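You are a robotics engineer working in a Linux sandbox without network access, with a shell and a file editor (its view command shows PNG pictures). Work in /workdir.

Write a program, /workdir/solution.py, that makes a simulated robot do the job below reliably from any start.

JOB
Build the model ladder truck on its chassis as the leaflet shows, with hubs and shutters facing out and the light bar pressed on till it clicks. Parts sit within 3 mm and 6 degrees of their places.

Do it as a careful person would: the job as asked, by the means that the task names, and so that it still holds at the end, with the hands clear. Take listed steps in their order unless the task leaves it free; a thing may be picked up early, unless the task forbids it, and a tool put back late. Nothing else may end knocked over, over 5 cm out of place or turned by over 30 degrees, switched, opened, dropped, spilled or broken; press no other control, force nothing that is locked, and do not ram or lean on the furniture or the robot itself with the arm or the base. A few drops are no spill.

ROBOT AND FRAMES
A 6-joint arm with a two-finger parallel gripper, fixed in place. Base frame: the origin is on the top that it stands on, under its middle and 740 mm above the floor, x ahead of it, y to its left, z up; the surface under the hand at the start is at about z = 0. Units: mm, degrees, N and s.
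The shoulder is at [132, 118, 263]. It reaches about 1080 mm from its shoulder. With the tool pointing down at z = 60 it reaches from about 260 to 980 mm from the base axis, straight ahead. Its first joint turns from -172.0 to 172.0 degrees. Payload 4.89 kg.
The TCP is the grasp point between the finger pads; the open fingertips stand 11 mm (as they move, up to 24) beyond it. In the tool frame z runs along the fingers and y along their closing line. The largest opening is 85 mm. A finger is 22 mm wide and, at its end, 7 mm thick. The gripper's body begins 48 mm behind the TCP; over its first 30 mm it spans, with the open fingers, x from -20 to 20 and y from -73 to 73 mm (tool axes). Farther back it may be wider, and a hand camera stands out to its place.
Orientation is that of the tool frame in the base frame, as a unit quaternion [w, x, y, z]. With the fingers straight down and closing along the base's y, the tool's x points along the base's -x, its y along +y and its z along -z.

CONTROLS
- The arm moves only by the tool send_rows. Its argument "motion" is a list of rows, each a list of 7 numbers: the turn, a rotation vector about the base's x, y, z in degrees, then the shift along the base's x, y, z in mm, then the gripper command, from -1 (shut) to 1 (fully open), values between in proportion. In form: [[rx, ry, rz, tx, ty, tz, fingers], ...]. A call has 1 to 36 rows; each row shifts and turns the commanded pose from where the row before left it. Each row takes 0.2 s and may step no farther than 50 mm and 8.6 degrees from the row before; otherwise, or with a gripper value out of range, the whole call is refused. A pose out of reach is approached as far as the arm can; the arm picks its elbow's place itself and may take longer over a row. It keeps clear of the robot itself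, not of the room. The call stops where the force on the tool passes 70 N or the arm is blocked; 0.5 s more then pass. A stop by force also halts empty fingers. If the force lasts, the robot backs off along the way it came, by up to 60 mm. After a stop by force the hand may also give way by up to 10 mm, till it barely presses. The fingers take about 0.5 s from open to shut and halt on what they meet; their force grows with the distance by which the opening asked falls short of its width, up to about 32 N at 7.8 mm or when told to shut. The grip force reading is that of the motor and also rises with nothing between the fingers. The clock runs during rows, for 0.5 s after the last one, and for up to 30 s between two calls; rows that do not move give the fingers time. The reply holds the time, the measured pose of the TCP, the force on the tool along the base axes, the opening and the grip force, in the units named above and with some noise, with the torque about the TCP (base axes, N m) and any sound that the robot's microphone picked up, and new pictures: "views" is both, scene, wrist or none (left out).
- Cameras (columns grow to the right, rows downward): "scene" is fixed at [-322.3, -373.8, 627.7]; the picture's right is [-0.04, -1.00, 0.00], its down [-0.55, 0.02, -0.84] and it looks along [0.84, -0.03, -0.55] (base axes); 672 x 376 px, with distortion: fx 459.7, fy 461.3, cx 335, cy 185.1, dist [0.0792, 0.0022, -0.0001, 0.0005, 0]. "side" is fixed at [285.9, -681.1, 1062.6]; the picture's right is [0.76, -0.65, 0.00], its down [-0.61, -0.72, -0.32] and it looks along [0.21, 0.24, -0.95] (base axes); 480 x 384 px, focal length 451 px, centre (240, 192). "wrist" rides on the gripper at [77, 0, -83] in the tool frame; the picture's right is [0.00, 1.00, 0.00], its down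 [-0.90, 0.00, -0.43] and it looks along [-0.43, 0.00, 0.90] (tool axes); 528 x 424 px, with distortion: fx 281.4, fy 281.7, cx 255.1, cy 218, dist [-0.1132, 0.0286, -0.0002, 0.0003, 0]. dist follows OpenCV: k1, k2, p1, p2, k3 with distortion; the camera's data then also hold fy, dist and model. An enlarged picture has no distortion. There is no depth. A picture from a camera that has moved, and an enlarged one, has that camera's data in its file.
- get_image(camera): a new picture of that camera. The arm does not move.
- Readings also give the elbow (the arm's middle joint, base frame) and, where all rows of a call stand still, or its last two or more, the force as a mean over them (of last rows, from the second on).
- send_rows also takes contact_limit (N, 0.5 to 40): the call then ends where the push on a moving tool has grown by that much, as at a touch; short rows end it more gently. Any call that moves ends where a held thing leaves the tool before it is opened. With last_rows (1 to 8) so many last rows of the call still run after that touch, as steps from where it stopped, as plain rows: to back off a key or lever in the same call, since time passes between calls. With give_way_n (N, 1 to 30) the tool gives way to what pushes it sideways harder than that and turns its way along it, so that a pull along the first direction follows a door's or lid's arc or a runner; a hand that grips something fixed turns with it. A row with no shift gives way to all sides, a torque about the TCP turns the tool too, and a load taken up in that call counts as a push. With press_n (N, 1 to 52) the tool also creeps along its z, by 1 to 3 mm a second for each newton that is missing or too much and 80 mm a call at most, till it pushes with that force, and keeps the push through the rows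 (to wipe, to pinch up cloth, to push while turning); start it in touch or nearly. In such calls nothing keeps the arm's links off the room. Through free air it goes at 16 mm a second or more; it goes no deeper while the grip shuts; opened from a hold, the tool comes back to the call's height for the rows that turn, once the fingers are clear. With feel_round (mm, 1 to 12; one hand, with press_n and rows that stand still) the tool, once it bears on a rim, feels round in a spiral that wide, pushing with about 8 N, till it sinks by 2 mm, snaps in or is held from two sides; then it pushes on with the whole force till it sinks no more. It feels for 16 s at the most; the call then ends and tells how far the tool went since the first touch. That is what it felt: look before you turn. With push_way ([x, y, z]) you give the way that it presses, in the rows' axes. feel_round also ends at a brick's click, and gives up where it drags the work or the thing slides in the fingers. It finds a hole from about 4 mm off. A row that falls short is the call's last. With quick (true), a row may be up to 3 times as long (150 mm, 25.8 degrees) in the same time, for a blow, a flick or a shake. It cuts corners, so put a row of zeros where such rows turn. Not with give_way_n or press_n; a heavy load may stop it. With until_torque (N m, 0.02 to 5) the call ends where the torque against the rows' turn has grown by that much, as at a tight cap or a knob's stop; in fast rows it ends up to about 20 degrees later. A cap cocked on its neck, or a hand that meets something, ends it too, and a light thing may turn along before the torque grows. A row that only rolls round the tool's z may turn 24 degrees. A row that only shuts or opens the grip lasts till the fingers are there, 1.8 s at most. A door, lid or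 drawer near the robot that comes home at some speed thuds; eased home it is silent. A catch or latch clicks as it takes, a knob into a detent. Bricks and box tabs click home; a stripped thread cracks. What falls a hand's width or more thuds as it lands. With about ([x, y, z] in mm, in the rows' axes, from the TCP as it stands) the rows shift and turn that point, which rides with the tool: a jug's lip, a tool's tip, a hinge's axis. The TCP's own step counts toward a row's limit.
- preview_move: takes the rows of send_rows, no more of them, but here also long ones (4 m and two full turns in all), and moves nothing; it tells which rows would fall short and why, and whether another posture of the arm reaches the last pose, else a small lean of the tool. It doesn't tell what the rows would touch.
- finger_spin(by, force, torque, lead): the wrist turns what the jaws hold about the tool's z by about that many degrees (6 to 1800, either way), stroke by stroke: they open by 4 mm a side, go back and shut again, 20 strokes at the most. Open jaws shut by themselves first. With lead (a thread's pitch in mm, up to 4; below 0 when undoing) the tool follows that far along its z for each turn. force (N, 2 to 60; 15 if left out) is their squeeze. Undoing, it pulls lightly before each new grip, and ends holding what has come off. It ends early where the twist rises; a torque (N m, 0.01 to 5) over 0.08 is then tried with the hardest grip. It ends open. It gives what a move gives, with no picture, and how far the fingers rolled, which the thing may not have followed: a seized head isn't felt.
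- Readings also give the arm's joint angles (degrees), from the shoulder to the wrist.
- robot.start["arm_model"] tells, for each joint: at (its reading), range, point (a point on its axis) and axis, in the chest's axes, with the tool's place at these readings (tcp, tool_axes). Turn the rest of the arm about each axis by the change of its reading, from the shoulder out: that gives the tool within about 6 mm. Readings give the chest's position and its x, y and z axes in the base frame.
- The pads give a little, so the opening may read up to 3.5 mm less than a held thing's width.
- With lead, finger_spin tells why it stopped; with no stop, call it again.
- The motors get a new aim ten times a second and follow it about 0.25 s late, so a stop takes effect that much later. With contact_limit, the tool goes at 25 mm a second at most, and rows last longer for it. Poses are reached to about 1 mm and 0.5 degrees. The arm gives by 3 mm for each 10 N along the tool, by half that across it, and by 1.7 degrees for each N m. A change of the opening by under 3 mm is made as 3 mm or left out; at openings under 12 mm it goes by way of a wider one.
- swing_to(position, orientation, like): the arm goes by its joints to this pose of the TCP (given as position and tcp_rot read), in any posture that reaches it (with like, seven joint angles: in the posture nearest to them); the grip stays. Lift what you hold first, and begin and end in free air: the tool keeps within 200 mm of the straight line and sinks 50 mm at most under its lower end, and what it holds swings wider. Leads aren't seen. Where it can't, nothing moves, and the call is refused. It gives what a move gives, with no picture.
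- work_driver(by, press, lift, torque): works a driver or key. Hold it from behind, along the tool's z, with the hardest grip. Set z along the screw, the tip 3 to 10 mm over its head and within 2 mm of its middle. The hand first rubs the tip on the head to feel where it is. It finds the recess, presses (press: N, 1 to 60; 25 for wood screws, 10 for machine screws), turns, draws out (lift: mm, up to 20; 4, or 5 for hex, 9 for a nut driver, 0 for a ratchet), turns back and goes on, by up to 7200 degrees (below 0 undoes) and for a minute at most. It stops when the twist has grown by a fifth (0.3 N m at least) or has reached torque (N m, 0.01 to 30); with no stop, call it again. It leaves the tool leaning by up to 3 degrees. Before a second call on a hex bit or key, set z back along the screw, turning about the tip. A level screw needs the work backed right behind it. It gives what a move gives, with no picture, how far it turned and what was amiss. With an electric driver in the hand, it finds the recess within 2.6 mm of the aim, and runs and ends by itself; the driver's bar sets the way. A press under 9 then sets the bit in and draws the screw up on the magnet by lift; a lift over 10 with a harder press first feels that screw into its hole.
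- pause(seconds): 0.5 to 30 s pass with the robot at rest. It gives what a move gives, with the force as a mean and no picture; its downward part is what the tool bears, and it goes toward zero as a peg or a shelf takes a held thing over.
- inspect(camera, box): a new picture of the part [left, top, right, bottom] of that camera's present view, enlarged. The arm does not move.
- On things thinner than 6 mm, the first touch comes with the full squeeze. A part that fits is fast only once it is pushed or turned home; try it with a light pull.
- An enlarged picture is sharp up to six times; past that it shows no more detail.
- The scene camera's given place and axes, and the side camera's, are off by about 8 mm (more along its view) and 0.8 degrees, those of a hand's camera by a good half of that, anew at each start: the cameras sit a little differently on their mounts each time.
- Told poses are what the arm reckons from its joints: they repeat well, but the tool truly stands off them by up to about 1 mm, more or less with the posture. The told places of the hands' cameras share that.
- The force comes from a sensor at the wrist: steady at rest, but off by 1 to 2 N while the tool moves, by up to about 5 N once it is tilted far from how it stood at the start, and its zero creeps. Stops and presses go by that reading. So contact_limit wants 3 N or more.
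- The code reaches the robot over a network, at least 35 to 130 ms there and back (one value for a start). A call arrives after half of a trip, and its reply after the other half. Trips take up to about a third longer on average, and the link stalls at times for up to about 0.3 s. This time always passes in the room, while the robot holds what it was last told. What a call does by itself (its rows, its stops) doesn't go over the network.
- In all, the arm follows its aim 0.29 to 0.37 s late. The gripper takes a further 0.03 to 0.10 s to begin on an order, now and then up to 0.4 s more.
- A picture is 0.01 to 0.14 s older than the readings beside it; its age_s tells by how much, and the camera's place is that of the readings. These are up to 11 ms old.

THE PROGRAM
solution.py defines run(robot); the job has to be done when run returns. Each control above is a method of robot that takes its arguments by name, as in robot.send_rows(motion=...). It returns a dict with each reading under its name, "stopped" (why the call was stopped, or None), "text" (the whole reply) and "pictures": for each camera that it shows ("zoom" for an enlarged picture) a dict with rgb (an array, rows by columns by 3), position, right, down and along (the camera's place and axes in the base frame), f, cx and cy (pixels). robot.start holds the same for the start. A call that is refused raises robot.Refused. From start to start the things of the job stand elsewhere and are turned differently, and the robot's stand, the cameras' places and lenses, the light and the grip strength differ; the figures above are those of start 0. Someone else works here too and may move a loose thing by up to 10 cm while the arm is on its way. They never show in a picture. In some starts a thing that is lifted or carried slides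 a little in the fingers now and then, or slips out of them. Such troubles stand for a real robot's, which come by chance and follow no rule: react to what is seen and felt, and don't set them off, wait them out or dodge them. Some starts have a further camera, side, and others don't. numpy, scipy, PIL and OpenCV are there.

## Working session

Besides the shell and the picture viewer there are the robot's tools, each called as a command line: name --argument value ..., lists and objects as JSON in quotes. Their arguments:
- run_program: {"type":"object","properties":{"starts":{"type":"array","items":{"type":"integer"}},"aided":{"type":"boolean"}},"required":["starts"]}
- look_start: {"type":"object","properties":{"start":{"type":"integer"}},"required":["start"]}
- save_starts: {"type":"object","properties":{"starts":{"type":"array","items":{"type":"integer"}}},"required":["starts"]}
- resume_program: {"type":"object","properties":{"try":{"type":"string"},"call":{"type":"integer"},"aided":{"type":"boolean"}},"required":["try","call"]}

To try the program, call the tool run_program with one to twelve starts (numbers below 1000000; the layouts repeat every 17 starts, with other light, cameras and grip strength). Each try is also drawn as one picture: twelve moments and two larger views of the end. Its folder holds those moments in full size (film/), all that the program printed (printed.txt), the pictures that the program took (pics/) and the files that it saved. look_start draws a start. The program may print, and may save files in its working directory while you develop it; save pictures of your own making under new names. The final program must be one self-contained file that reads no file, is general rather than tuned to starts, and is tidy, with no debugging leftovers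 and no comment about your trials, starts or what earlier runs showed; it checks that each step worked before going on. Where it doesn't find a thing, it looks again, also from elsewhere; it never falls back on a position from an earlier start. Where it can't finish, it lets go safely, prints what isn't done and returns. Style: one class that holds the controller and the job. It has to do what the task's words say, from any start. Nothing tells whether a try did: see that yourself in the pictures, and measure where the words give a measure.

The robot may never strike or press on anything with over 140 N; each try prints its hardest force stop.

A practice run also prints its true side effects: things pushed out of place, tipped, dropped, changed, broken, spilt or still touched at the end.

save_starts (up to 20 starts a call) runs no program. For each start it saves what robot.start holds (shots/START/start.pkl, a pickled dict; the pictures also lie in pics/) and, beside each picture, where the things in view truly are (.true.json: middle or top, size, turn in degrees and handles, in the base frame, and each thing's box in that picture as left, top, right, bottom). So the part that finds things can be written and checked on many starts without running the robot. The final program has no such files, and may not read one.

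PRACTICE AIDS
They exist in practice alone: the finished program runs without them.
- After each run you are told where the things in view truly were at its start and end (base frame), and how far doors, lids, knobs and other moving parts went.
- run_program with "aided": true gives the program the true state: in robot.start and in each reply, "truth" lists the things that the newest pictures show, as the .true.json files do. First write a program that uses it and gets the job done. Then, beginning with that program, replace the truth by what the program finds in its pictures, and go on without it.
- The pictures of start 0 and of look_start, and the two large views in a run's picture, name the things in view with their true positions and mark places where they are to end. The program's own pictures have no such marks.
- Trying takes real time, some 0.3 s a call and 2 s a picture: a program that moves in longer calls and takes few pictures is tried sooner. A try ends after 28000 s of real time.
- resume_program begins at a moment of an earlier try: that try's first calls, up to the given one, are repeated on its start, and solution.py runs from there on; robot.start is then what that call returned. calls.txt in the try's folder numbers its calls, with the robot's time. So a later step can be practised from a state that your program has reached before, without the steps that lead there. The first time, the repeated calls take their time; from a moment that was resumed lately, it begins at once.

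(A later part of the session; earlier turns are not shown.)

```bash
cd /workdir && cat dev/detect.py dev/debug.py dev/build.py dev/ck.py
```

```text
from fit import *


# ---------------------------------------------------------------- finding parts

CELL, LEVEL, DIRECTIONS = 2.0, 3.0, 8
GROUND_LEVELS, PART_LEVELS = 44, 30


def ramp(value, low, high):
    return np.clip((value - low) / (high - low), 0, 1)


def colour_likeness(rgb):
    """How well each pixel passes for each of the kit's colours."""
    r, g, b = np.moveaxis(np.log(rgb.astype(np.float32) + 6), -1, 0)
    redder, bluer, value = r - g, b - g, rgb.max(-1).astype(np.float32)
    red = ramp(redder + bluer, 0.08, 0.3) * ramp(redder, 0.1, 0.3)
    blue = ramp(bluer - redder, 0.4, 0.6)
    warm = ramp(-bluer, 0.17, 0.33) * ramp(redder, -0.12, 0) * (1 - red)
    green = ramp(-redder - bluer, 0.12, 0.28) * (1 - warm)
    plain = np.clip(1 - red - blue - warm - green, 0, 1)
    likeness = {BLACK: np.maximum(plain * ramp(value, 160, 85), green * ramp(value, 50, 30)),
                SILVER: plain * ramp(value, 60, 150), WHITE: plain * ramp(value, 70, 170),
                RED: red, BLUE: blue, YELLOW: warm, TAN: warm, GREY: plain * ramp(value, 260, 200),
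                CHROME: ramp(value, 65, 115)}
    return np.stack([likeness[k] for k in range(COLOURS)], -1)


def colour_agreement(views, model, T, others=()):
    """The share of the model's visible surface that has its colour in the views, and a weight for that surface."""
    agreeing = area = 0.0
    for view in views:
        eye, size = view.camera[:3, 3], scale(view, apply(T, model.middle))
        corners = project(view, apply(T, model.corners))[0]
        low, high = np.maximum(corners.min(0), 1), np.minimum(corners.max(0), view.size - 2)
        pitch = max(1, round(np.sqrt(np.prod(np.sort(model.high - model.low)[1:])) * size / 26))
        low = np.ceil(low / pitch) * pitch
        if np.any(high <= low):
            continue
        pixels = np.mgrid[low[0]:high[0]:pitch, low[1]:high[1]:pitch].reshape(2, -1).T
        rays = sight(view, pixels)
        distance, face = cast(model, T, eye, rays)
        shows = distance < cast_all([*view.blockers, *others], eye, rays)
        if not shows.any():
            continue
        colour, upward = model.colour[face[shows]], model.normals[face[shows]] @ T[2, :3]
        likeness = colour_likeness(sample(view.rgb, pixels[shows]))
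        own = likeness[np.arange(len(colour)), colour]
        mirrors = np.isin(colour, (SILVER, WHITE)) & (upward < 0.7)
        own = np.where(mirrors, np.maximum(own, 0.7 * (1 - likeness[:, RED]) * (1 - likeness[:, BLUE])), own)
        agreeing, area = agreeing + own.sum() * pitch ** 2 / size, area + len(own) * pitch ** 2 / size
    return agreeing / max(area, 1e-6), area


def plan_layer(views, origin, cells):
    """Colours and edge directions of what lies in one level plane, averaged over the views."""
    total = np.zeros((cells[1], cells[0], COLOURS + DIRECTIONS), np.float32)
    count = np.full(total.shape[:2], 0.3, np.float32)
    angles = np.arange(DIRECTIONS, dtype=np.float32) * np.float32(2 * np.pi / DIRECTIONS)
    for view in views:
        corners = on_level(view, np.array([(0, 0), (1, 0), (0, 1), (1, 1)]) * view.size, origin[2, 3])
        corners = apply(inverse(origin), corners)[:, :2] / CELL
        low, high = np.maximum(corners.min(0), 0).astype(int), np.minimum(corners.max(0), cells).astype(int)
        if np.any(high - low < 4):
            continue
        grid = np.mgrid[low[0]:high[0], low[1]:high[1], :1][..., 0].T * CELL
        pixels = project(view, apply(origin, grid))[0].astype(np.float32)
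        if not hasattr(view, "soft"):
            view.soft = cv2.GaussianBlur(view.rgb, (0, 0), 0.35 * CELL * scale(view, apply(origin, grid.mean((0, 1)))))
        rgb = cv2.remap(view.soft, pixels, None, cv2.INTER_LINEAR, borderMode=cv2.BORDER_REPLICATE)
        tone = np.sqrt(rgb.astype(np.float32) + 8) * 16
        gx, gy = (cv2.Sobel(tone, -1, dx, 1 - dx, scale=1 / 8) for dx in (1, 0))
        along, cross, power = (np.sum(t, 2, keepdims=True) for t in (gx * gx - gy * gy, 2 * gx * gy, gx * gx + gy * gy))
        edges = np.maximum(along * np.cos(angles) + cross * np.sin(angles), 0) / (power + 14.0 ** 2)
        seen = inside(view, pixels, 3)
        window = np.s_[low[1]:high[1], low[0]:high[0]]
        total[window] += np.concatenate([colour_likeness(rgb), edges ** 2], 2) * seen[..., None]
        count[window] += seen
    return np.moveaxis(total * (255 / count[..., None]), 2, 0).astype(np.uint8)


def make_plan(views, frame, low, high, supports):
    """A stack of level plans over a rectangle of the frame; 'supports' are the boxes that things can lie on."""
    margin = 160.0
    origin = frame @ pose((*np.subtract(low, margin), -MAT_SIZE[2]))
    cells = ((np.subtract(high, low) + 2 * margin) / CELL).astype(int)
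    first = int(margin / CELL)
    spots = np.mgrid[first:cells[0] - first:2, first:cells[1] - first:2].reshape(2, -1).T
    points = apply(origin, np.c_[spots * CELL, np.zeros(len(spots))])
    heights = np.zeros((2, len(spots)))
    for support, (height, rim) in itertools.product(supports, zip(heights, (-15, 25))):
        over = np.all(np.abs((points - support[0]) @ support[2:4].T) < support[1, :2] + rim, 1)
        height[over] = np.maximum(height[over], support[0, 2] + support[1, 2] - origin[2, 3])
    either = heights[0] != heights[1]
    ground = np.round(np.r_[heights[0], heights[1, either]] / LEVEL).astype(int)
    levels = GROUND_LEVELS + PART_LEVELS
    return Record(views=views, frame=frame, origin=origin, cells=cells, spots=np.vstack([spots, spots[either]]),
                  ground=ground, filled=np.zeros(levels, bool),
                  layers=np.zeros((levels, COLOURS + DIRECTIONS, cells[1], cells[0]), np.uint8))


def resting(model, face):
    """The model's pose when it lies on a level plane, turned by 'face', with its middle over the origin."""
    middle = face @ model.middle
    return pose((-middle[0], -middle[1], -(model.corners @ face[2]).min()), face)


def settled(part, T, height):
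    """T as the part comes to rest on a level plane, rolling downhill from how it stands."""
    spokes, up = part.model.middle - part.model.corners, T[2, :3]
    steps = 0.03 * np.vstack([np.zeros(3), directions(300)])
    for _ in range(80):
        options = unit(up + steps)
        up = options[(spokes @ options.T).max(0).argmin()]
    face = max(FACES, key=lambda f: f[2] @ up)[2]
    level = nudged(T, np.r_[turn_between(T[:3, :3] @ (face if face @ up > 0.995 else up), -DOWNWARD), 0, 0, 0])
    level = shifted(level, apply(T, part.model.middle) - apply(level, part.model.middle))
    return raised(level, height - apply(level, part.model.corners)[:, 2].min())


def laid_flat(part, T, height):
    """T set squarely down on the level plane that it nearly lies on, or None."""
    level = settled(part, T, height)
    rise = apply(T, part.model.middle)[2] - apply(level, part.model.middle)[2]
    squarely = np.abs(level[2, :3]).max() > 0.9999
    return level if squarely and abs(rise) < 1.5 and apart(T, level)[1] < 70 / part.model.radius + 1 else None


def top_pattern(model, T):
    """Points to test for a model seen from above: on its surface, just beside it and on its edges."""
    eye, random = np.array([0.0, 0.0, 4000.0]), np.random.default_rng(0)
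    xy = np.arange(-model.radius - 8, model.radius + 8, 1.0)
    grid = np.stack([*np.meshgrid(xy, xy), np.zeros((len(xy),) * 2)], -1)
    rays = unit(grid.reshape(-1, 3) - eye)
    distance, face = (a.reshape(grid.shape[:2]) for a in cast(model, T, eye, rays))
    grid[..., 2] = np.where(face >= 0, eye[2] + np.minimum(distance, 1e5) * rays[:, 2].reshape(face.shape), 0)
    away, nearest = ndimage.distance_transform_edt(face < 0, return_indices=True)
    grid[..., 2], colour = grid[..., 2][tuple(nearest)], model.colour[face[tuple(nearest)]]
    share = np.where(face >= 0, np.bincount(colour[face >= 0])[colour] ** -0.5, 0).ravel()
    on = random.choice(share.size, 70, p=share / share.sum())
    beside = random.choice(np.flatnonzero((away > 2.5) & (away < 6)), 40)
    above = Record(camera=pose(eye, np.diag([1.0, -1.0, -1.0])), f=16000.0, centre=np.full(2, 800.0),
                   size=np.full(2, 1600), blockers=[])
    edges = visible_edges(above, model, T, 3)
    on_edge = random.choice(len(edges.local), 140)
    grid, colour = grid.reshape(-1, 3), colour.ravel()
    wire = apply(T, wireframe(model))
    wire = wire[np.argsort(wire[:, 2])]
    under = wire[np.unique(np.round(wire[:, :2] / max(4.0, model.radius / 7)), axis=0, return_index=True)[1]]
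    return Record(pose=T, under=under, points=np.vstack([grid[on], grid[beside], apply(T, edges.local[on_edge])]),
                  colour=np.r_[colour[on], colour[beside]], normal=-heading(edges.normal[on_edge].T),
                  weight=np.r_[np.full(70, 0.45 / 70), np.full(40, -0.25 / 40), np.full(140, 0.8 / 140)] / 255)


def pattern_scores(plan, pattern, spots, ground, yaw, stride):
    """How well a pattern, thinned out by 'stride', agrees with the plan at each spot."""
    direction = np.round((pattern.normal + yaw) * DIRECTIONS / 180).astype(int) % DIRECTIONS
    channel = np.r_[pattern.colour, COLOURS + direction][::stride]
    x, y, z = np.round(pattern.points[::stride] @ turn("z", yaw).T / [CELL, CELL, LEVEL]).astype(int).T
    z = np.minimum(z, PART_LEVELS - 1)
    for level in np.unique(np.unique(ground)[:, None] + np.unique(z)):
        if not plan.filled[level]:
            plan.layers[level] = plan_layer(plan.views, raised(plan.origin, level * LEVEL), plan.cells)
            plan.filled[level] = True
    a, b, c, _ = plan.layers.strides
    index = (ground * a + spots[:, 1] * c + spots[:, 0])[:, None] + (z * a + channel * b + y * c + x)
    return plan.layers.ravel().take(index, mode="clip").astype(np.float32) @ pattern.weight[::stride].astype(np.float32)


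def yaw_step(model):
    return np.clip(np.degrees(5.0 / model.radius), 3.0, 10.0)


def refined(plan, pattern, spot, ground, yaws):
    """The best score of a pattern close to a spot, and its pose there."""
    spots = spot + np.mgrid[-3:4, -3:4].reshape(2, -1).T
    scores = np.array([pattern_scores(plan, pattern, spots, np.full(len(spots), ground), yaw, 1) for yaw in yaws])
    i, j = np.unravel_index(scores.argmax(), scores.shape)
    return scores[i, j], plan.origin @ pose((*spots[j] * CELL, ground * LEVEL), turn("z", yaws[i])) @ pattern.pose


def search_upright(plan, part, known, count):
    """The likeliest poses of a part that stands upright, outside the known pieces."""
    model = part.model
    pattern, step = top_pattern(model, resting(model, np.eye(3))), yaw_step(model)
    yaws = np.arange(0, 360, step)
    coarse = np.array([pattern_scores(plan, pattern, plan.spots, plan.ground, yaw, 2) for yaw in yaws])
    best, found, kept = coarse.max(0), [], []
    middles = apply(plan.origin, np.c_[plan.spots * CELL, plan.ground * LEVEL + apply(pattern.pose, model.middle)[2]])
    for block in (b for p in known for b in moved(p.pose, p.kind.bulk)):
        best[np.all(np.abs((middles - block[0]) @ block[2:].T) < block[1] + 4, 1)] = -1
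    for _ in range(8 * count):
        k = best.argmax()
        best[(np.abs(plan.spots - plan.spots[k]).max(1) <= 3) & (plan.ground == plan.ground[k])] = -1
        turns = yaws[coarse[:, k].argmax()] + np.add.outer(np.arange(4) * 90, np.arange(-3, 4) * step / 3).ravel()
        found.append(refined(plan, pattern, plan.spots[k], plan.ground[k], turns))
    for _, place in sorted(found, key=lambda entry: -entry[0]):
        if all(np.linalg.norm(apply(place, model.middle) - apply(other, model.middle)) > 8 for other in kept):
            kept.append(place)
    return kept[:count]


def relief_of(plan, known):
    """The height of the mat and the known pieces over the plan's cells: as it is, and with its rims worn off."""
    solids = [apply(inverse(plan.origin) @ p.pose, s.corners) for p in known for s in p.kind.model.solids]
    solids.append(apply(inverse(plan.origin) @ plan.frame, box(*MAT_SIZE[:2] / 2, (-MAT_SIZE[2], 0), 0).corners))
    relief = np.zeros(plan.cells[::-1], np.float32)
    for corners in sorted(solids, key=lambda c: c[:, 2].max()):
        outline = cv2.convexHull(np.round(corners[:, :2] / CELL).astype(np.int32))
        cv2.fillConvexPoly(relief, outline, float(corners[:, 2].max()))
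    return relief, cv2.erode(relief, np.ones((5, 5)))


def fallen_scores(plan, pattern, spots, reliefs, step):
    """For each spot, the best score of a pattern that is lowered on to the reliefs, with its ground and yaw."""
    best = np.full((3, len(spots)), -1.0)
    for yaw, relief in itertools.product(np.arange(0, 360, step), reliefs):
        x, y, _ = np.round(pattern.under @ turn("z", yaw).T / CELL).astype(int).T
        heights = relief.ravel().take((spots @ [1, plan.cells[0]])[:, None] + y * plan.cells[0] + x, mode="clip")
        ground = np.round((heights - pattern.under[:, 2]).max(1) / LEVEL).astype(int).clip(0, GROUND_LEVELS - 1)
        score = pattern_scores(plan, pattern, spots, ground, yaw, 2)
        best = np.where(score > best[0], [score, ground, np.full(len(spots), yaw)], best)
    return best


def search_fallen(plan, part, known, count):
    """The likeliest poses of a part that may lie any way up, on or against the known pieces."""
    model, step, reliefs = part.model, yaw_step(part.model), relief_of(plan, known)
    slanted = [cv2.Rodrigues(turn_between(up, -DOWNWARD))[0] for up in directions(170)]
    faces = [R for R in distinct([*part.faces, *slanted], part.alike) if np.ptp(model.corners @ R[2]) < 125]
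    patterns = [top_pattern(model, resting(model, R)) for R in faces]
    spots = np.unique(plan.spots, axis=0)
    promise = np.max([fallen_scores(plan, p, spots, reliefs[1:], 1.5 * step)[0] for p in patterns[:len(part.faces)]], 0)
    promise_map = np.zeros(plan.cells, np.float32)
    promise_map[tuple(spots.T)] = promise
    spots = spots[np.argsort(-cv2.dilate(promise_map, np.ones((5, 5)))[tuple(spots.T)] - 0.3 * promise)[:350]]
    found, kept = [], []
    for rank, pattern in enumerate(patterns):
        score, ground, yaw = fallen_scores(plan, pattern, spots, reliefs, step)
        for _ in range(3):
            k = score.argmax()
            value, place = refined(plan, pattern, spots[k], int(ground[k]), yaw[k] + np.arange(-2, 3) * step / 2.5)
            found.append((value + 0.05 * (rank < len(part.faces)), place))
            score[np.abs(spots - spots[k]).max(1) < 8] = -1
    for _, place in sorted(found, key=lambda entry: -entry[0]):
        middle = apply(place, model.middle)
        if sum(np.linalg.norm(middle - apply(other, model.middle)) < 15 for other in kept) < count / 3:
            kept.append(place)
    return kept[:count]


def alike_apart(part, A, B, distance, angle):
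    """Whether two poses of a part differ, in whichever of its alike turns."""
    middle = pose(part.model.middle)
    return all(exceeds(A @ middle, B @ T @ middle, distance, angle) for T in part.alike)


def appraise(views, model, T, doubt, tolerances, others=(), expected=None):
    """Fit the model and rate it by its edges and colours; 'evidence' serves to compare poses."""
    result = fit(views, model, T, doubt, tolerances, others, expected)
    result.colour, area = colour_agreement(views, model, result.pose, others)
    result.rating = result.support * result.colour
    result.evidence = result.count * (result.support - 0.4) - area * (1 - result.colour) / 20
    return result


def best_variant(views, part, variants, first, doubt, tolerances, others=()):
    """The best of a fitted pose and the poses that it is easily mistaken for; 'lead' is by how much."""
    results = [first] + [appraise(views, part.model, first.pose @ T, doubt, tolerances, others) for T in variants]
    best = max(results, key=lambda r: r.evidence)
    rivals = [r.evidence for r in results if alike_apart(part, r.pose, best.pose, 4, 20)]
    best.lead = best.evidence - max(rivals, default=-np.inf)
    return best


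def views_of(views, point, count):
    """The views that show a point nearest to their middle."""
    off = [np.abs(project(v, point)[0] / v.size - 0.5).max() for v in views]
    return [views[k] for k in np.argsort(off)[:count] if off[k] < 0.55]


def detect(plan, part, known, barred, fallen):
    """Rated poses of a part in the plan, the best first, that keep out of the known pieces and barred boxes."""
    filled = [p for p in known if not fallen or p.name != "cab shell"]
    taken = np.concatenate([barred, *[moved(p.pose, p.kind.bulk) for p in filled]])
    others, results = [(p.kind.model, p.pose) for p in known], []
    doubt = spread(12, 10, 5, 6) if fallen else spread(4, 4, 4, 3)
    tolerances = (4, 2.5, 1.5, 1.0, 0.8) if fallen else (2.5, 1.5, 0.8)
    for T in search_fallen(plan, part, known, 45) if fallen else search_upright(plan, part, known, 5):
        views = views_of(plan.views, apply(T, part.model.middle), 5 if fallen else 4)
        result = appraise(views, part.model, T, doubt, tolerances, others)
        if result.support > 0.5 and not fallen:
            result = best_variant(views, part, part.mistakes, result, doubt, tolerances, others)
        if clearance(moved(result.pose, part.bulk), taken) > (-6.8 if fallen else -3):
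            results.append(result)
    kept = []
    for result in sorted(results, key=lambda r: -r.rating):
        if all(alike_apart(part, result.pose, other.pose, 5, 20) for other in kept):
            kept.append(result)
    return kept


def on_level(view, pixels, height):
    """Where the rays through pixels meet a level plane."""
    rays, eye = sight(view, pixels), view.camera[:3, 3]
    return eye + rays * ((height - eye[2]) / np.minimum(rays[..., 2:], -1e-3))


def is_green(rgb):
    r, g, b = np.moveaxis(rgb.astype(np.float32) + 5, -1, 0)
    return (g * g > 1.22 * r * b) & (g > np.maximum(r, b))


def find_mat(views, height, cell):
    """Pose of the green mat's top, with x along its length, or None."""
    count = int(3000 / cell)
    plan = np.zeros((count, count), np.uint8)
    for view in views:
        green = cv2.morphologyEx(is_green(cv2.GaussianBlur(view.rgb, (0, 0), 1)).astype(np.uint8),
                                 cv2.MORPH_OPEN, np.ones((3, 3)))
        points = on_level(view, np.argwhere(green)[:, ::-1], height)[:, :2]
        cells = (points[np.linalg.norm(points, axis=1) < 1400] / cell + count / 2).astype(int)
        plan[cells[:, 1], cells[:, 0]] = 1
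    plan = cv2.morphologyEx(plan, cv2.MORPH_CLOSE, np.ones((3, 3)))
    plan = cv2.morphologyEx(plan, cv2.MORPH_OPEN, np.ones((3, 3)))
    labels = cv2.connectedComponents(cv2.dilate(plan, np.ones((int(120 / cell),) * 2)))[1] * plan
    if not labels.any():
        return None
    cells = np.argwhere(labels == np.bincount(labels[labels > 0]).argmax())[:, ::-1]
    middle, size, angle = cv2.minAreaRect(((cells + 0.5 - count / 2) * cell).astype(np.float32))
    angle += 90 * (size[1] > size[0])
    angle += 180 * (abs(wrapped(angle - heading(middle))) > 90)
    return pose((*middle, height), turn("z", angle))
from grasp import *
import os, time, pickle, traceback
np.set_printoptions(precision=2, suppress=True, linewidth=200)
DEBUG = Record(pictures=0, calls=0, tools={})
def log(*a):
    with open('log.txt', 'a') as f: print(DEBUG.calls, *[np.round(x, 2) if isinstance(x, (float, np.floating)) else x for x in a], file=f)
def off(A, B):
    """A in B's frame"""
    d = difference(inverse(B) @ A, np.eye(4)); return np.r_[d[3:], np.degrees(d[:3])]
def rated(r): return 'r%.2f s%.2f c%.2f n%d' % (r.rating, r.support, r.colour, r.count) + (' lead %.0f' % r.lead if hasattr(r, 'lead') else '')
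def snap(tag, views, model, T, others=()):
    os.makedirs('fits', exist_ok=True); ims = []
    for v in views:
        im = v.rgb[:, :, ::-1].copy()
        for u in project(v, apply(T, visible_edges(v, model, T, 4, others).local))[0]:
            x, y = np.round(u).astype(int); im[y, x] = (255, 0, 255)
        ims.append(im)
    h = max(i.shape[0] for i in ims)
    DEBUG.pictures += 1
    cv2.imwrite('fits/%04d_%s.jpg' % (DEBUG.calls, tag.replace(' ', '_')), np.hstack([np.pad(i, ((0, h - i.shape[0]), (0, 0), (0, 0))) for i in ims]), [1, 88])
class Spy:
    def __init__(s, robot): s.r = robot; s.start = robot.start; s.Refused = robot.Refused
    def __getattr__(s, n):
        def call(**k):
            r = getattr(s.r, n)(**k); DEBUG.calls += 1
            if r.get('stopped') and 'as much as was asked' not in r['stopped']: log('   stopped:', r['stopped'])
            for l in r['text'].split('\n'):
                if n not in ('inspect', 'preview_move') and not l.startswith(('t:', 'position', 'tcp_rot', 'ft_', 'wrist_t', 'opening', 'grasp_f', 'joint', 'elbow', 'chest', 'stopped', 'mean force', 'stops so far')): log('   >>', l[:200])
            return r
        return call
def checkpoint(b, step):
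    st = dict(target=b.target, tool=b.tool, grip=b.grip, told_mount=b.told_mount, mount_error=b.mount_error, mat=b.mat, refused=b.refused, room=b.room,
              pieces=[(p.name, p.pose, -1 if p is b.chassis else None if not p.step else [s is p.step for s in STEPS].index(True)) for p in b.pieces], lens=b.lens)
    os.makedirs('ck', exist_ok=True); pickle.dump(st, open('ck/%d.pkl' % DEBUG.calls, 'wb')); log('=====', step.name)
def dump(tag, b, views, *more):
    if DEBUG.calls < 100: return
    vs = [Record(rgb=v.rgb, f=v.f, centre=v.centre, size=v.size, camera=v.camera, told=v.told, blockers=v.blockers) for v in views]
    pickle.dump(dict(views=vs, mat=b.mat, room=b.room, more=more, pieces=[(p.name, p.pose, bool(p.step), p.fallen) for p in b.pieces]), open('%s_%d.pkl' % (tag, DEBUG.calls), 'wb'))
def dev_run(robot):
    import traceback
    if RESUME:
        st = pickle.loads(RESUME[1]); DEBUG.calls = RESUME[0]
        b = TruckBuilder.__new__(TruckBuilder); b.robot = Spy(robot); b.note(robot.start if 'tcp_rot' in robot.start else b.robot.r.pause(seconds=0.5))
        ps = st.pop('pieces'); vars(b).update(st); b.held = None; b.shunned = []; b.heard = ''; b.pieces = [new_piece(n, T) for n, T, _ in ps]; b.chassis = b.pieces[0]
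        for p, (_, _, k) in zip(b.pieces, ps): p.step = None if k is None else Record(place=np.eye(4)) if k < 0 else STEPS[k]
    else: b = TruckBuilder(robot)
    t = time.time()
    try: b.work()
    except Exception: log('CRASH', traceback.format_exc()[-900:])
    log('END real %.0f s' % (time.time() - t))
DROP = 0.0
def sabotage(b, path, options):
    """practice only: drop some parts on the way"""
    p = b.held
    if not DROP or not p or len(path) > 33 or not exceeds(b.target, path[-1], 1.0, 1.0): return
    if not hasattr(DEBUG, 'rng'): DEBUG.rng = np.random.default_rng(int(abs(b.mat[0, 3]) * 1000)); DEBUG.left = {}
    if id(p) not in DEBUG.left: DEBUG.left[id(p)] = int(DEBUG.rng.integers(4, 42)) if DEBUG.rng.random() < DROP else 10 ** 6
    k = DEBUG.left[id(p)]; DEBUG.left[id(p)] -= len(path)
    if k >= len(path): return
    DEBUG.left[id(p)] = 10 ** 6
    rows = b.rows([b.target, *path[:k + 1]]); wide = min(1.0, 2 * (p.width + 6) / FULL_OPENING - 1)
    rows[-1][6] = wide; rows += [[0] * 6 + [wide]] * 2
    b.note(b.robot.send_rows(motion=rows)); b.note(b.robot.send_rows(motion=[[0] * 6 + [b.grip]] * 3)); b.target = b.tool
    log('DROP', p.name, 'at', apply(inverse(b.chassis.pose), apply(b.tool @ p.in_hand, p.kind.model.middle)))
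    raise RuntimeError(f"the {p.name} was dropped")
RESUME = None
"""build.py [final] [module...] -> solution.py"""
import sys,re
args=sys.argv[1:]; final=args[:1]==['final']; args=args[final:]
mods=args or 'geom kit arm fit detect grasp motion search handle mount job'.split()+([] if final else ['debug'])
out=[]
for k,f in enumerate(mods):
    s=open('/workdir/dev/'+f+'.py').read()
    if k: s=re.sub(r'\Afrom \w+ import \*\n+','',s)
    cont=s.startswith('class Part')
    if cont: s=s.split('\n',1)[1]
    if final: s=''.join(l for l in s.splitlines(True) if '# DEV' not in l)
    out.append(('' if not k else '\n' if cont else '\n\n')+s.strip('\n')+'\n')
import os,glob
if os.environ.get('CK'):
    r,c=os.environ['CK'].split(':'); out.append('RESUME = (%s, %r)\n'%(c,open(glob.glob('/workdir/runs/%s*/ck/%s.pkl'%(r,c))[0],'rb').read()))
if os.environ.get('DROP'): out.append('DROP = %s\n'%os.environ['DROP'])
open('/workdir/solution.py','w').write(''.join(out))
compile(''.join(out),'solution.py','exec')
"""offline helpers: builder from a checkpoint, views of a run"""
import sys,pickle,time,glob,json; sys.path.insert(0,'/workdir')
from solution import *
def builder(run,call):
    st=pickle.load(open(glob.glob('/workdir/runs/%s*/ck/%d.pkl'%(run,call))[0],'rb'))
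    b=TruckBuilder.__new__(TruckBuilder); ps=st.pop('pieces'); vars(b).update(st); b.held=None; b.shunned=[]; b.pieces=[new_piece(n,T) for n,T,_ in ps]; b.chassis=b.pieces[0]
    for p,(_,_,k) in zip(b.pieces,ps): p.step=None if k is None else Record(place=np.eye(4)) if k<0 else STEPS[k]
    return b
def views(run,calls):
    d=glob.glob('/workdir/runs/%s*'%run)[0]; tools,tm,X=pickle.load(open(d+'/tools.pkl','rb'))
    fs=sorted(glob.glob(d+'/pics/*_zoom.png'),key=lambda f:int(f.split('/')[-1].split('_')[0])); out=[]
    for c,f in zip(sorted(tools),fs[-len(tools):]):
        if c in calls:
            j=json.load(open(f[:-3]+'json')); j['rgb']=cv2.imread(f)[:,:,::-1].copy(); v=make_view(j); v.tool=tools[c]; v.told=v.tool@tm; v.camera=v.told@X; v.call=c; out.append(v)
    return out
def draw(view,model,T,others=(),spacing=4):
    im=view.rgb[:,:,::-1].copy()
    for u in project(view,apply(T,visible_edges(view,model,T,spacing,others).local))[0]:
        x,y=np.round(u).astype(int); im[y,x]=(255,0,255)
    return im
```

```bash
cd /workdir && cat dev/kit.py dev/arm.py; (time python dev/t_far.py) > /tmp/tfar.txt 2>&1 &
```

```text
from geom import *


# ---------------------------------------------------------------- the kit
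# Each part has its origin in the middle of its underside; mounted, its x points to the truck's rear.

COLOURS = 9
BLACK, SILVER, WHITE, RED, BLUE, YELLOW, TAN, GREY, CHROME = range(COLOURS)
SIDES = (1, -1)
FRONT_AXLE, REAR_AXLE = -72.0, 52.0
FACES = [np.eye(3), turn("x", 90), turn("x", -90), turn("y", 90), turn("y", -90), turn("x", 180)]


def spans(*extents):
    return np.array([sorted(s) if np.ndim(s) else (-s, s) for s in extents], float)


def blocks(*extents):
    """Boxes for clearance checks; the rows of each are its middle, half size and three axes."""
    limits = [spans(*e) for e in extents]
    return np.array([np.vstack([s.mean(1), np.ptp(s, axis=1) / 2, np.eye(3)]) for s in limits])


def distinct(rotations, alike):
    """Those of the rotations that lay a part on different sides."""
    kept = []
    for R in rotations:
        if not any(R[2] @ T[:3, :3] @ other[2] > 0.99 for T in alike for other in kept):
            kept.append(R)
    return kept


def tumbles(bulk):
    """The quarter and half turns that leave the outline of a part's largest block much the same."""
    middle, half = bulk[np.prod(bulk[:, 1], axis=1).argmax(), :2]
    rotations = [turn("z", yaw) @ face for face in FACES for yaw in (0, 90, 180, 270)][1:]
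    return [pose(middle - R @ middle, R) for R in rotations if np.abs(np.abs(R) @ half - half).max() < 2.6]


def kind(model, extents, holds=(), alike=(), **details):
    """A kind of part: its looks, its bulk, the pairs of faces to hold it by, the turns that leave it alike."""
    record = Record(model=model, bulk=blocks(*extents), alike=[np.eye(4), *alike],
                    holds=[Record(axis="xyz".index(axis), patch=spans(*patch)) for axis, *patch in holds],
                    entry=6.0, way=np.array([0.0, 0.0, -1.0]), let_go=0.0, squeeze=5.3, snaps=False, mistakes=[])
    record.faces, record.tumbles = distinct(FACES, record.alike), tumbles(record.bulk)
    vars(record).update(details)
    return record


def about(axis, *angles, point=(0, 0, 0)):
    return [pose(point - turn(axis, a) @ point, turn(axis, a)) for a in angles]


def chassis_kind():
    base, frame, nose = (145, 55, (0, 14)), ((-102, 110), 17, (23.5, 44)), ((-121, -100), 17, (23.5, 30))
    outriggers = [((x - 9, x + 9), (17 * k, 29 * k), (28, 44)) for x in (5, 99) for k in SIDES]
    pegs = [(x, 0, 44) for x in (-88, -56, 17, 87)]
    pegs += [(x, y * k, z) for x, y, z in [(-24, 10, 44), (5, 22.3, 44), (99, 22.3, 44), (-112, 11, 30)] for k in SIDES]
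    axles = [(x, k) for x in (FRONT_AXLE, REAR_AXLE) for k in SIDES]
    model = shape(box(*base, GREY, 0.5), box(145, (-49.8, -46.6), (14, 14.05), YELLOW),
                  box(145, (46.6, 49.8), (14, 14.05), WHITE),
                  *[box(*e, BLACK, 0.5) for e in [frame, nose, *outriggers]], *[peg(*p, SILVER) for p in pegs],
                  *[peg(x, 17 * k, 29, SILVER, height=10.6, rotation=turn("x", -90 * k)) for x, k in axles])
    studs = [((x - 2.5, x + 2.5), (y - 2.5, y + 2.5), (z, z + 6)) for x, y, z in pegs]
    stubs = [((x - 2.5, x + 2.5), (17 * k, 27.6 * k), (26.5, 31.5)) for x, k in axles]
    return kind(model, [base, frame, nose, *outriggers, *studs, *stubs], mistakes=about("z", 180))


def wheel_kind():
    axle = pose((0, 0, 14), turn("x", 90))
    model = shape(lathe([(12.7, -6.5), (14, -5.2), (14, 5.2), (12.7, 6.5)], BLACK, axle, 32),
                  lathe([(9, 6.5), (9, 6.6)], CHROME, axle), lathe([(3.8, 6.6), (3.8, 7)], CHROME, axle))
    return kind(model, [(14, 6.5, (0, 28))], [("x", 14, 5.2, (9, 19))],
                about("y", *range(15, 360, 15), point=np.array([0, 0, 14])),
                mistakes=about("z", 180), way=np.array([0.0, 1.0, 0.0]), entry=10.0)


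def cradle_kind():
    walls = [(17.3, (7.2 * k, 12.15 * k), (0, 5.8)) for k in SIDES]
    walls += [((12.3 * k, 17.3 * k), 12.15, (0, 5.8)) for k in SIDES]
    return kind(shape(*[box(*e, TAN) for e in walls]), [(17.3, 12.15, (0, 5.8))], alike=about("z", 180))


def bumper_kind():
    outline = [(9, -29), (9, 29), (-4, 29), (-9, 23), (-9, -23), (-4, -29)]
    model = shape(prism(outline, (0, 12), SILVER, 0.3), peg(0, -20, 12, SILVER, 2.0, chamfer=1.1))
    return kind(model, [(9, 29, (0, 12)), (2, (-22, -18), (12, 18))],
                [("y", (-4, 9), 29, (0, 12)), ("x", 9, 23, (0, 12))], mistakes=about("z", 180))


def floor_kind():
    plate, step, dash = (30, 29, (0, 3)), (26.5, 25.3, (3, 8.6)), ((-24, -19), 22, (8.6, 20.2))
    seats = [e for x in (0.3, 22.2) for e in [((x - 14, x), 21, (8.6, 14.6)), ((x - 4, x), 21, (14.6, 29))]]
    model = shape(box(*plate, GREY, 0.3), box(*step, GREY, 0.7), box(*dash, BLACK, 1.0),
                  *[box(*e, TAN, 1.0) for e in seats])
    return kind(model, [plate, step, dash, ((-13.7, 22.2), 21, (8.6, 29))],
                [("y", *step), ("x", *step), ("y", *plate)], mistakes=about("z", 90, 180, 270))


def shell_kind():
    walls = [((27.1, 30), 29, (0, 38)), ((-30, -27.1), 29, (0, 18.7)), ((-30, -27.1), 29, (33, 38))]
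    for k in SIDES:
        y = (26.1 * k, 29 * k)
        walls += [(30, y, (0, 18.7)), (30, y, (33, 38)), ((-30, -27.1), (25 * k, 29 * k), (0, 38))]
        walls += [(x, y, (0, 38)) for x in [(-30, -24.2), (-1, 3.8), (24.2, 30)]]
    model = shape(*[box(*e, RED) for e in walls], box((-30.3, -30), 14, (1.3, 14.5), SILVER),
                  *[box(29.8, (29 * k, 29.05 * k), (1.8, 5), WHITE) for k in SIDES])
    body = (30, 29, (0, 38))
    return kind(model, [body], [("y", *body), ("x", *body)], mistakes=about("z", 90, 180, 270))


def bell_kind():
    profile = [(8.7, 0), (8.7, 1), (6.2, 5), (5.6, 8.4), (5.6, 12.8), (3.7, 16.3)]
    model = shape(*[lathe(profile[i:i + 2], YELLOW) for i in range(5)], lathe([(1.85, 16.3), (1.85, 18.3)], YELLOW))
    return kind(model, [(6.5, 8.7, (0, 6.5)), (8.7, 5.6, (0, 6.5)), (5.6, 5.6, (6.5, 18.3))],
                [("y", 2.5, 5.6, (8, 13)), ("y", 2, 8.7, (-1, 2))], about("z", *range(15, 360, 15)),
                faces=[np.eye(3), turn("y", 104), turn("y", -104)])


def roof_kind():
    plug, slab = (26.5, 25.4, (0, 4.3)), (30, 29, (4.3, 11.3))
    model = shape(box(*plug, WHITE, 0.5), box(*slab, WHITE, 2.0), *[peg(-19, 14 * k, 11.3, WHITE) for k in SIDES])
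    return kind(model, [plug, slab, ((-21.5, -16.5), 16.5, (11.3, 17.3))], [("y", *slab), ("x", *slab)],
                mistakes=about("z", 90, 180, 270))


def house_kind():
    body = (16, 29, (0, 36))
    model = shape(box(*body, SILVER, 0.3), *[peg(0, 9 * k, 36, SILVER, chamfer=1.1) for k in SIDES],
                  *[box(14, (29 * k, 29.05 * k), (2, 34), BLACK) for k in SIDES])
    return kind(model, [body, (2.5, 11.5, (36, 42))], [("y", *body), ("x", *body)], about("z", 180))


def tank_kind():
    body = (58, 15, (0, 28))
    model = shape(box(*body, BLUE, 0.3), *[peg(35 * k, 0, 28, BLUE, chamfer=1.1) for k in SIDES])
    return kind(model, [body, *[((32.5 * k, 37.5 * k), 2.5, (28, 34)) for k in SIDES]],
                [("y", *body), ("z", *body)], about("z", 180), squeeze=3.8)


def locker_kind():
    body = (58, 6.7, (0, 28))
    shutters = [box((x - 18, x + 18), (-6.9, -6.7), (2, 26), SILVER) for x in (-38, 0, 38)]
    handles = [box((x - 5.6, x + 5.6), (-7.0, -6.9), (4.5, 6.2), BLACK) for x in (-38, 0, 38)]
    holes = [lathe([(2.9, -0.02), (2.9, 0)], BLACK, pose((47 * k, 0, 0)), 12) for k in SIDES]
    model = shape(box(*body, RED, 0.3), *shutters, *handles, *holes)
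    return kind(model, [body], [("y", *body), ("z", *body)], mistakes=about("z", 180), let_go=4.0)


def deck_kind():
    body = (58, 29, (0, 9))
    model = shape(box(*body, SILVER, 0.3), peg(32, 0, 9, SILVER, 4.0, chamfer=1.1))
    return kind(model, [body, ((28, 36), 4, (9, 15))], [("y", *body), ("z", *body)], mistakes=about("z", 180))


def rest_kind():
    ears = [(6.5, (14.5 * k, 18 * k), (19, 27)) for k in SIDES]
    model = shape(box(6.5, 18, (0, 19), BLACK, 0.5), *[box(*e, BLACK, 0.7) for e in ears])
    return kind(model, [(6.5, 18, (0, 19)), *ears], [("y", 6.5, 18, (0, 27)), ("x", 6.5, 18, (0, 19))], about("z", 180))


def pivot_kind():
    solids = [lathe([(21, 0), (21, 8)], YELLOW, sides=32), box(12, 18, (8, 17.8), YELLOW, 0.6)]
    for k in SIDES:
        solids.append(box(12, (14.5 * k, 18 * k), (17.8, 20), YELLOW, 0.3))
        for j in SIDES:
            outline = [(2.5 * j, 17.8), (12 * j, 17.8), (12 * j, 29.7), (3.7 * j, 29.7), (2.5 * j, 27.7)][::j]
            solids.append(prism(outline, (14.5 * k, 18 * k), YELLOW, 0.5, pose(rotation=turn("x", 90))))
    upright = (12, 18, (8, 29.7))
    holds = [("y", *upright), ("x", *upright), ("y", 3, 21, (0, 8)), ("x", 21, 3, (0, 8))]
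    faces = [np.eye(3), turn("x", 180), turn("x", 98), turn("y", 110)]
    return kind(shape(*solids), [(21, 21, (0, 8)), upright], holds, about("z", 180), faces=faces,
                mistakes=about("z", *range(30, 180, 30)))


def lower_ladder_kind():
    body = (84.3, 13.65, (0, 9.3))
    solids = [box(84.3, (10.75 * k, 13.65 * k), (0, 9.3), WHITE, 0.4) for k in SIDES]
    solids += [box((81.2 * k, 84.3 * k), 13.65, (0, 9.3), WHITE, 0.4) for k in SIDES]
    solids += [box((x - 1.5, x + 1.5), 10.75, (0, 2), WHITE) for x in np.linspace(-70, 70, 12)]
    solids += [lathe([(2, 0), (2, 5)], SILVER, pose((72.2, 13.65 * k, 4.6), turn("x", -90 * k)), 12) for k in SIDES]
    return kind(shape(*solids), [body, ((70.2, 74.2), 18.6, (2.6, 6.6))], [("y", *body), ("z", *body)],
                mistakes=about("z", 180) + [pose((12.7 * k, 0, 0)) for k in SIDES], entry=12.0)


def upper_ladder_kind():
    body = (80.3, 10.05, (0, 14.2))
    solids = [box(80.3, (7.65 * k, 10.05 * k), (0, 14.2), SILVER, 0.4) for k in SIDES]
    solids += [box((x - 1.35, x + 1.35), 7.65, (0, 1.8), SILVER) for x in np.linspace(-79, 79, 13)]
    return kind(shape(*solids), [body], [("y", *body), ("z", *body)], about("z", 180),
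                mistakes=[pose((13.2 * k, 0, 0)) for k in SIDES], entry=9.0)


def bar_kind():
    body = (6.4, 24, (0, 13))
    model = shape(box(6.4, 24, (0, 8.2), BLACK, 0.4), box(6.4, 6, (8.2, 13), WHITE, 1.2),
                  *[box(6.4, (6 * k, 24 * k), (8.2, 13), RED, 1.2) for k in SIDES])
    return kind(model, [body], [("y", *body), ("x", *body)], about("z", 180), snaps=True)


KIT = {"chassis": chassis_kind(), "cradle": cradle_kind(), "wheel": wheel_kind(), "bumper": bumper_kind(),
       "cab floor": floor_kind(), "bell": bell_kind(), "cab shell": shell_kind(), "cab roof": roof_kind(),
       "pump house": house_kind(), "tank": tank_kind(), "locker": locker_kind(), "deck": deck_kind(),
       "ladder rest": rest_kind(), "pivot": pivot_kind(), "lower ladder": lower_ladder_kind(),
       "light bar": bar_kind(), "upper ladder": upper_ladder_kind()}
KIT["cradled wheel"] = kind(shape(*KIT["wheel"].model.solids, *KIT["cradle"].model.solids), [(17.3, 12.15, (0, 28))],
                            mistakes=about("z", 180))

# The leaflet's steps in their order: the part, its place and turn on the chassis, and the part that bears it.
STEPS = [Record(name=name, place=pose(at, turn("z", yaw)), host=host) for name, at, yaw, host in [
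    ("wheel", (FRONT_AXLE, -24, 15), 0, None), ("wheel", (REAR_AXLE, -24, 15), 0, None),
    ("wheel", (FRONT_AXLE, 24, 15), 180, None), ("wheel", (REAR_AXLE, 24, 15), 180, None),
    ("bumper", (-112, 0, 30), 0, None), ("cab floor", (-72, 0, 44), 0, None),
    ("bell", (-112, -20, 42), 0, "bumper"), ("cab shell", (-72, 0, 47), 0, "cab floor"),
    ("cab roof", (-72, 0, 81), 0, "cab shell"), ("pump house", (-24, 0, 44), 0, None), ("tank", (52, 0, 44), 0, None),
    ("locker", (52, 22.3, 44), 180, None), ("locker", (52, -22.3, 44), 0, None), ("deck", (52, 0, 72), 0, "tank"),
    ("ladder rest", (-24, 0, 80), 0, "pump house"), ("pivot", (84, 0, 81), 0, "deck"),
    ("lower ladder", (11.8, 0, 99), 0, None), ("light bar", (-91, 0, 92.3), 0, "cab roof"),
    ("upper ladder", (11.8, 0, 101), 0, "lower ladder")]]

# Parts are searched for in this order, so that the plain ones cannot be mistaken for the small ones.
SEARCH_ORDER = ["deck", "cab roof", "pump house", "tank", "locker", "cab shell", "cab floor", "lower ladder",
                "upper ladder", "pivot", "wheel", "bumper", "light bar", "bell", "ladder rest"]

MAT_SIZE = np.array([760.0, 330.0, 9.0])
from kit import *


# ---------------------------------------------------------------- the arm and its hand

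DOWN = np.diag([-1.0, 1.0, -1.0])
DOWNWARD = np.array([0.0, 0.0, -1.0])
FULL_OPENING = 85.0
BASE_AXIS, SHOULDER_HEIGHT, ARM_OFFSET = np.array([60.0, 0.0, 0.0]), 263.0, 134.0
UPPER_ARM, FOREARM, WRIST_LINK, TOOL_LENGTH, ROLL_LIMIT = 425.0, 392.0, 100.0, 242.0, 173.0


def tip_reach(opening):
    """How far the fingertips stand beyond the TCP."""
    return np.interp(opening, [0, 14, 30, 44, 58, 70, 85], [24.2, 24.4, 23.6, 22.1, 19.6, 16.3, 11.1])


def wrist_of(T):
    """The wrist's place, from the first joint's axis, for one tool pose or a stack of them."""
    return T[..., :3, 3] - TOOL_LENGTH * T[..., :3, 2] - BASE_AXIS


def cramped(T, refused):
    """A cost for having the wrist near the robot's body; inf near a pose that the arm has refused."""
    wrist = wrist_of(T)
    cost = (np.maximum(340 - np.hypot(wrist[..., 0], wrist[..., 1]), 0) / 50) ** 2
    for other in refused:
        cost = np.where(np.linalg.norm(wrist - wrist_of(other), axis=-1) < 35, np.inf, cost)
    return cost


def wrist_links(T):
    """For tool poses: the first joint's angle (radians), the level axes along and across the arm, the wrist link's
    direction and the place where that link starts, from the first joint's axis."""
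    wrist = wrist_of(T)
    radius = np.hypot(wrist[..., 0], wrist[..., 1])
    swing = np.arctan2(wrist[..., 1], wrist[..., 0]) - np.arcsin(ARM_OFFSET / np.maximum(radius, ARM_OFFSET))
    forward = np.stack([np.cos(swing), np.sin(swing), np.zeros_like(swing)], -1)
    across = np.cross([0, 0, 1], forward)
    link = unit(np.cross(T[..., :3, 2], across))
    return swing, forward, across, link, wrist - WRIST_LINK * link


def posture(T):
    """Reach to spare (mm), first and last joint angle (degrees) for one tool pose or a stack of them."""
    swing, forward, _, link, joint = wrist_links(T)
    out = np.sum(joint * forward, -1)
    spare = np.minimum(UPPER_ARM + FOREARM - np.hypot(out, joint[..., 2] - SHOULDER_HEIGHT), out - 70)
    roll = np.arctan2(np.sum(np.cross(-link, T[..., :3, 0]) * T[..., :3, 2], -1), np.sum(-link * T[..., :3, 0], -1))
    return spare, np.degrees(swing), np.degrees(roll)


def arm_bulk(T):
    """Boxes round the wrist's two housings and the forearm, for one tool pose or a stack of them."""
    _, _, across, link, joint = wrist_links(T)
    back = [0, 0, SHOULDER_HEIGHT] + ARM_OFFSET * across - joint
    span = np.linalg.norm(back, axis=-1, keepdims=True)
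    bend = np.arccos(np.clip((FOREARM ** 2 + span ** 2 - UPPER_ARM ** 2) / (2 * FOREARM * span), -1, 1))
    along = (np.cos(bend) * back + np.sin(bend) * np.cross(across, back)) / span
    members = [(joint + 22 * link, (78, 40, 40), link), (joint - 95 * across, (40, 95, 40), link),
               (joint - 127 * across + FOREARM / 2 * along, (FOREARM / 2, 45, 45), along)]
    return np.stack([np.stack(np.broadcast_arrays(BASE_AXIS + middle, half, axis, across, np.cross(axis, across)), -2)
                     for middle, half, axis in members], -3)


def reachable(T, spare=4.0):
    left, _, roll = posture(T)
    return (left > spare) & (np.abs(roll) < ROLL_LIMIT)


def lean_and_yaw(T):
    """The tool's lean (a rotation vector) and its yaw, counted on as the wrist joint does."""
    lean = turn_between(DOWNWARD, T[:3, 2])
    yaw = heading(cv2.Rodrigues(lean)[0].T @ -T[:3, 0])
    _, swing, roll = posture(T)
    return lean, swing - roll + wrapped(yaw - swing + roll)


def between(A, B, step, angle):
    """Poses from A to B, both included, along a straight line and within the wrist's range."""
    (lean_a, yaw_a), (lean_b, yaw_b) = lean_and_yaw(A), lean_and_yaw(B)
    turning = abs(yaw_b - yaw_a) + np.degrees(np.linalg.norm(lean_b - lean_a))
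    count = int(max(1, np.ceil(apart(A, B)[0] / step), np.ceil(turning / angle)))
    return np.array([pose(A[:3, 3] + s * (B[:3, 3] - A[:3, 3]), cv2.Rodrigues(lean_a + s * (lean_b - lean_a))[0]
                          @ turn("z", yaw_a + s * (yaw_b - yaw_a)) @ DOWN) for s in np.linspace(0, 1, count + 1)])


def helix(start, way, length, radius, pitch=1.8, twist=0.0):
    """Poses that advance along a direction while circling and twisting about it, and end on its line."""
    count = int(np.ceil(6 * length / pitch))
    aside = radius * unit(np.cross(way, [0.3, 0.5, 0.8]))
    path = [nudged(start, np.r_[way * np.radians(twist) * np.sin(0.45 * k),
                                way * length * k / count + turn(way, 60 * k) @ aside]) for k in range(1, count)]
    return path + [shifted(start, way * length)]


def steps_along(path):
    """The turns (degrees) and shifts from each pose of a path to the next."""
    steps = [difference(B, A) for A, B in zip(path, path[1:])]
    return [[*np.degrees(s[:3]).tolist(), *s[3:].tolist()] for s in steps]


def finger_extents(narrow, wide, margin=0.0):
    """The room that the fingers take between two openings."""
    inner, tip = narrow / 2 - margin, tip_reach(narrow) + margin
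    return [(half + margin, (k * inner, k * (wide / 2 + thick + margin)), (tip - high, tip - low))
            for k in SIDES for half, thick, low, high in [(11, 7.5, 0, 20), (11, 13, 20, 37), (17, 32, 37, 62)]]


def hand_bulk(narrow, wide):
    """The fingers, gripper body, camera and wrist, in the tool frame."""
    return blocks(*finger_extents(narrow, wide), (20, 73, (-78, tip_reach(narrow) - 60)), (38, 45, (-150, -70)),
                  ((30, 100), 18, (-115, -76)), ((-58, -30), 20, (-105, -60)), (55, 55, (-300, -150)))


def finger_shape(opening):
    """What the hand hides from its camera."""
    extents = [*finger_extents(opening, opening, 0.8), (20, 40, (-78, -48)), (38, 45, (-150, -70))]
    return shape(*[box(*e, BLACK) for e in extents])


# ---------------------------------------------------------------- clearances

def moved(T, boxes):
    """Boxes carried by a pose, or by each of a stack of poses."""
    result = boxes @ np.swapaxes(T[..., None, :3, :3], -1, -2)
    result[..., 0, :] += T[..., None, :3, 3]
    result[..., 1, :] = boxes[..., 1, :]
    return result


def with_arm(T, boxes):
    """Boxes carried by the tool, together with the arm behind it."""
    return np.concatenate([moved(T, boxes), arm_bulk(T)], -3)


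def box_gaps(a, b):
    """Separation of paired boxes, negative where they overlap."""
    R = a[:, 2:] @ np.swapaxes(b[:, 2:], 1, 2)
    t = np.einsum("nij,nj->ni", a[:, 2:], b[:, 0] - a[:, 0])
    edges = np.cross(np.eye(3)[:, None], np.swapaxes(R, 1, 2)[:, None]).reshape(-1, 9, 3)
    axes = np.concatenate([np.broadcast_to(np.eye(3), R.shape), np.swapaxes(R, 1, 2), edges], 1)
    length = np.linalg.norm(axes, axis=2)
    gap = (np.abs(axes @ t[..., None]) - np.abs(axes) @ a[:, 1, :, None] - np.abs(axes @ R) @ b[:, 1, :, None])[..., 0]
    return np.where(length > 0.05, gap / np.maximum(length, 0.05), -np.inf).max(1)


def clearance(boxes, obstacles, enough=20.0):
    """The least gap, up to 'enough', between each set of boxes in a stack and the obstacles."""
    flat = boxes.reshape(-1, 5, 3)
    least = np.full(len(flat), float(enough))
    radius = np.linalg.norm(flat[:, 1], axis=1)
    for obstacle in obstacles:
        outside = np.maximum(np.abs((flat[:, 0] - obstacle[0]) @ obstacle[2:].T) - obstacle[1], 0)
        near = np.flatnonzero(np.linalg.norm(outside, axis=1) - radius < least)
        if len(near):
            least[near] = np.minimum(least[near], box_gaps(flat[near], np.broadcast_to(obstacle, (len(near), 5, 3))))
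    return least.reshape(boxes.shape[:-2]).min(-1)


def raised(T, height):
    result = np.array(T)
    result[..., 2, 3] += height
    return result
```

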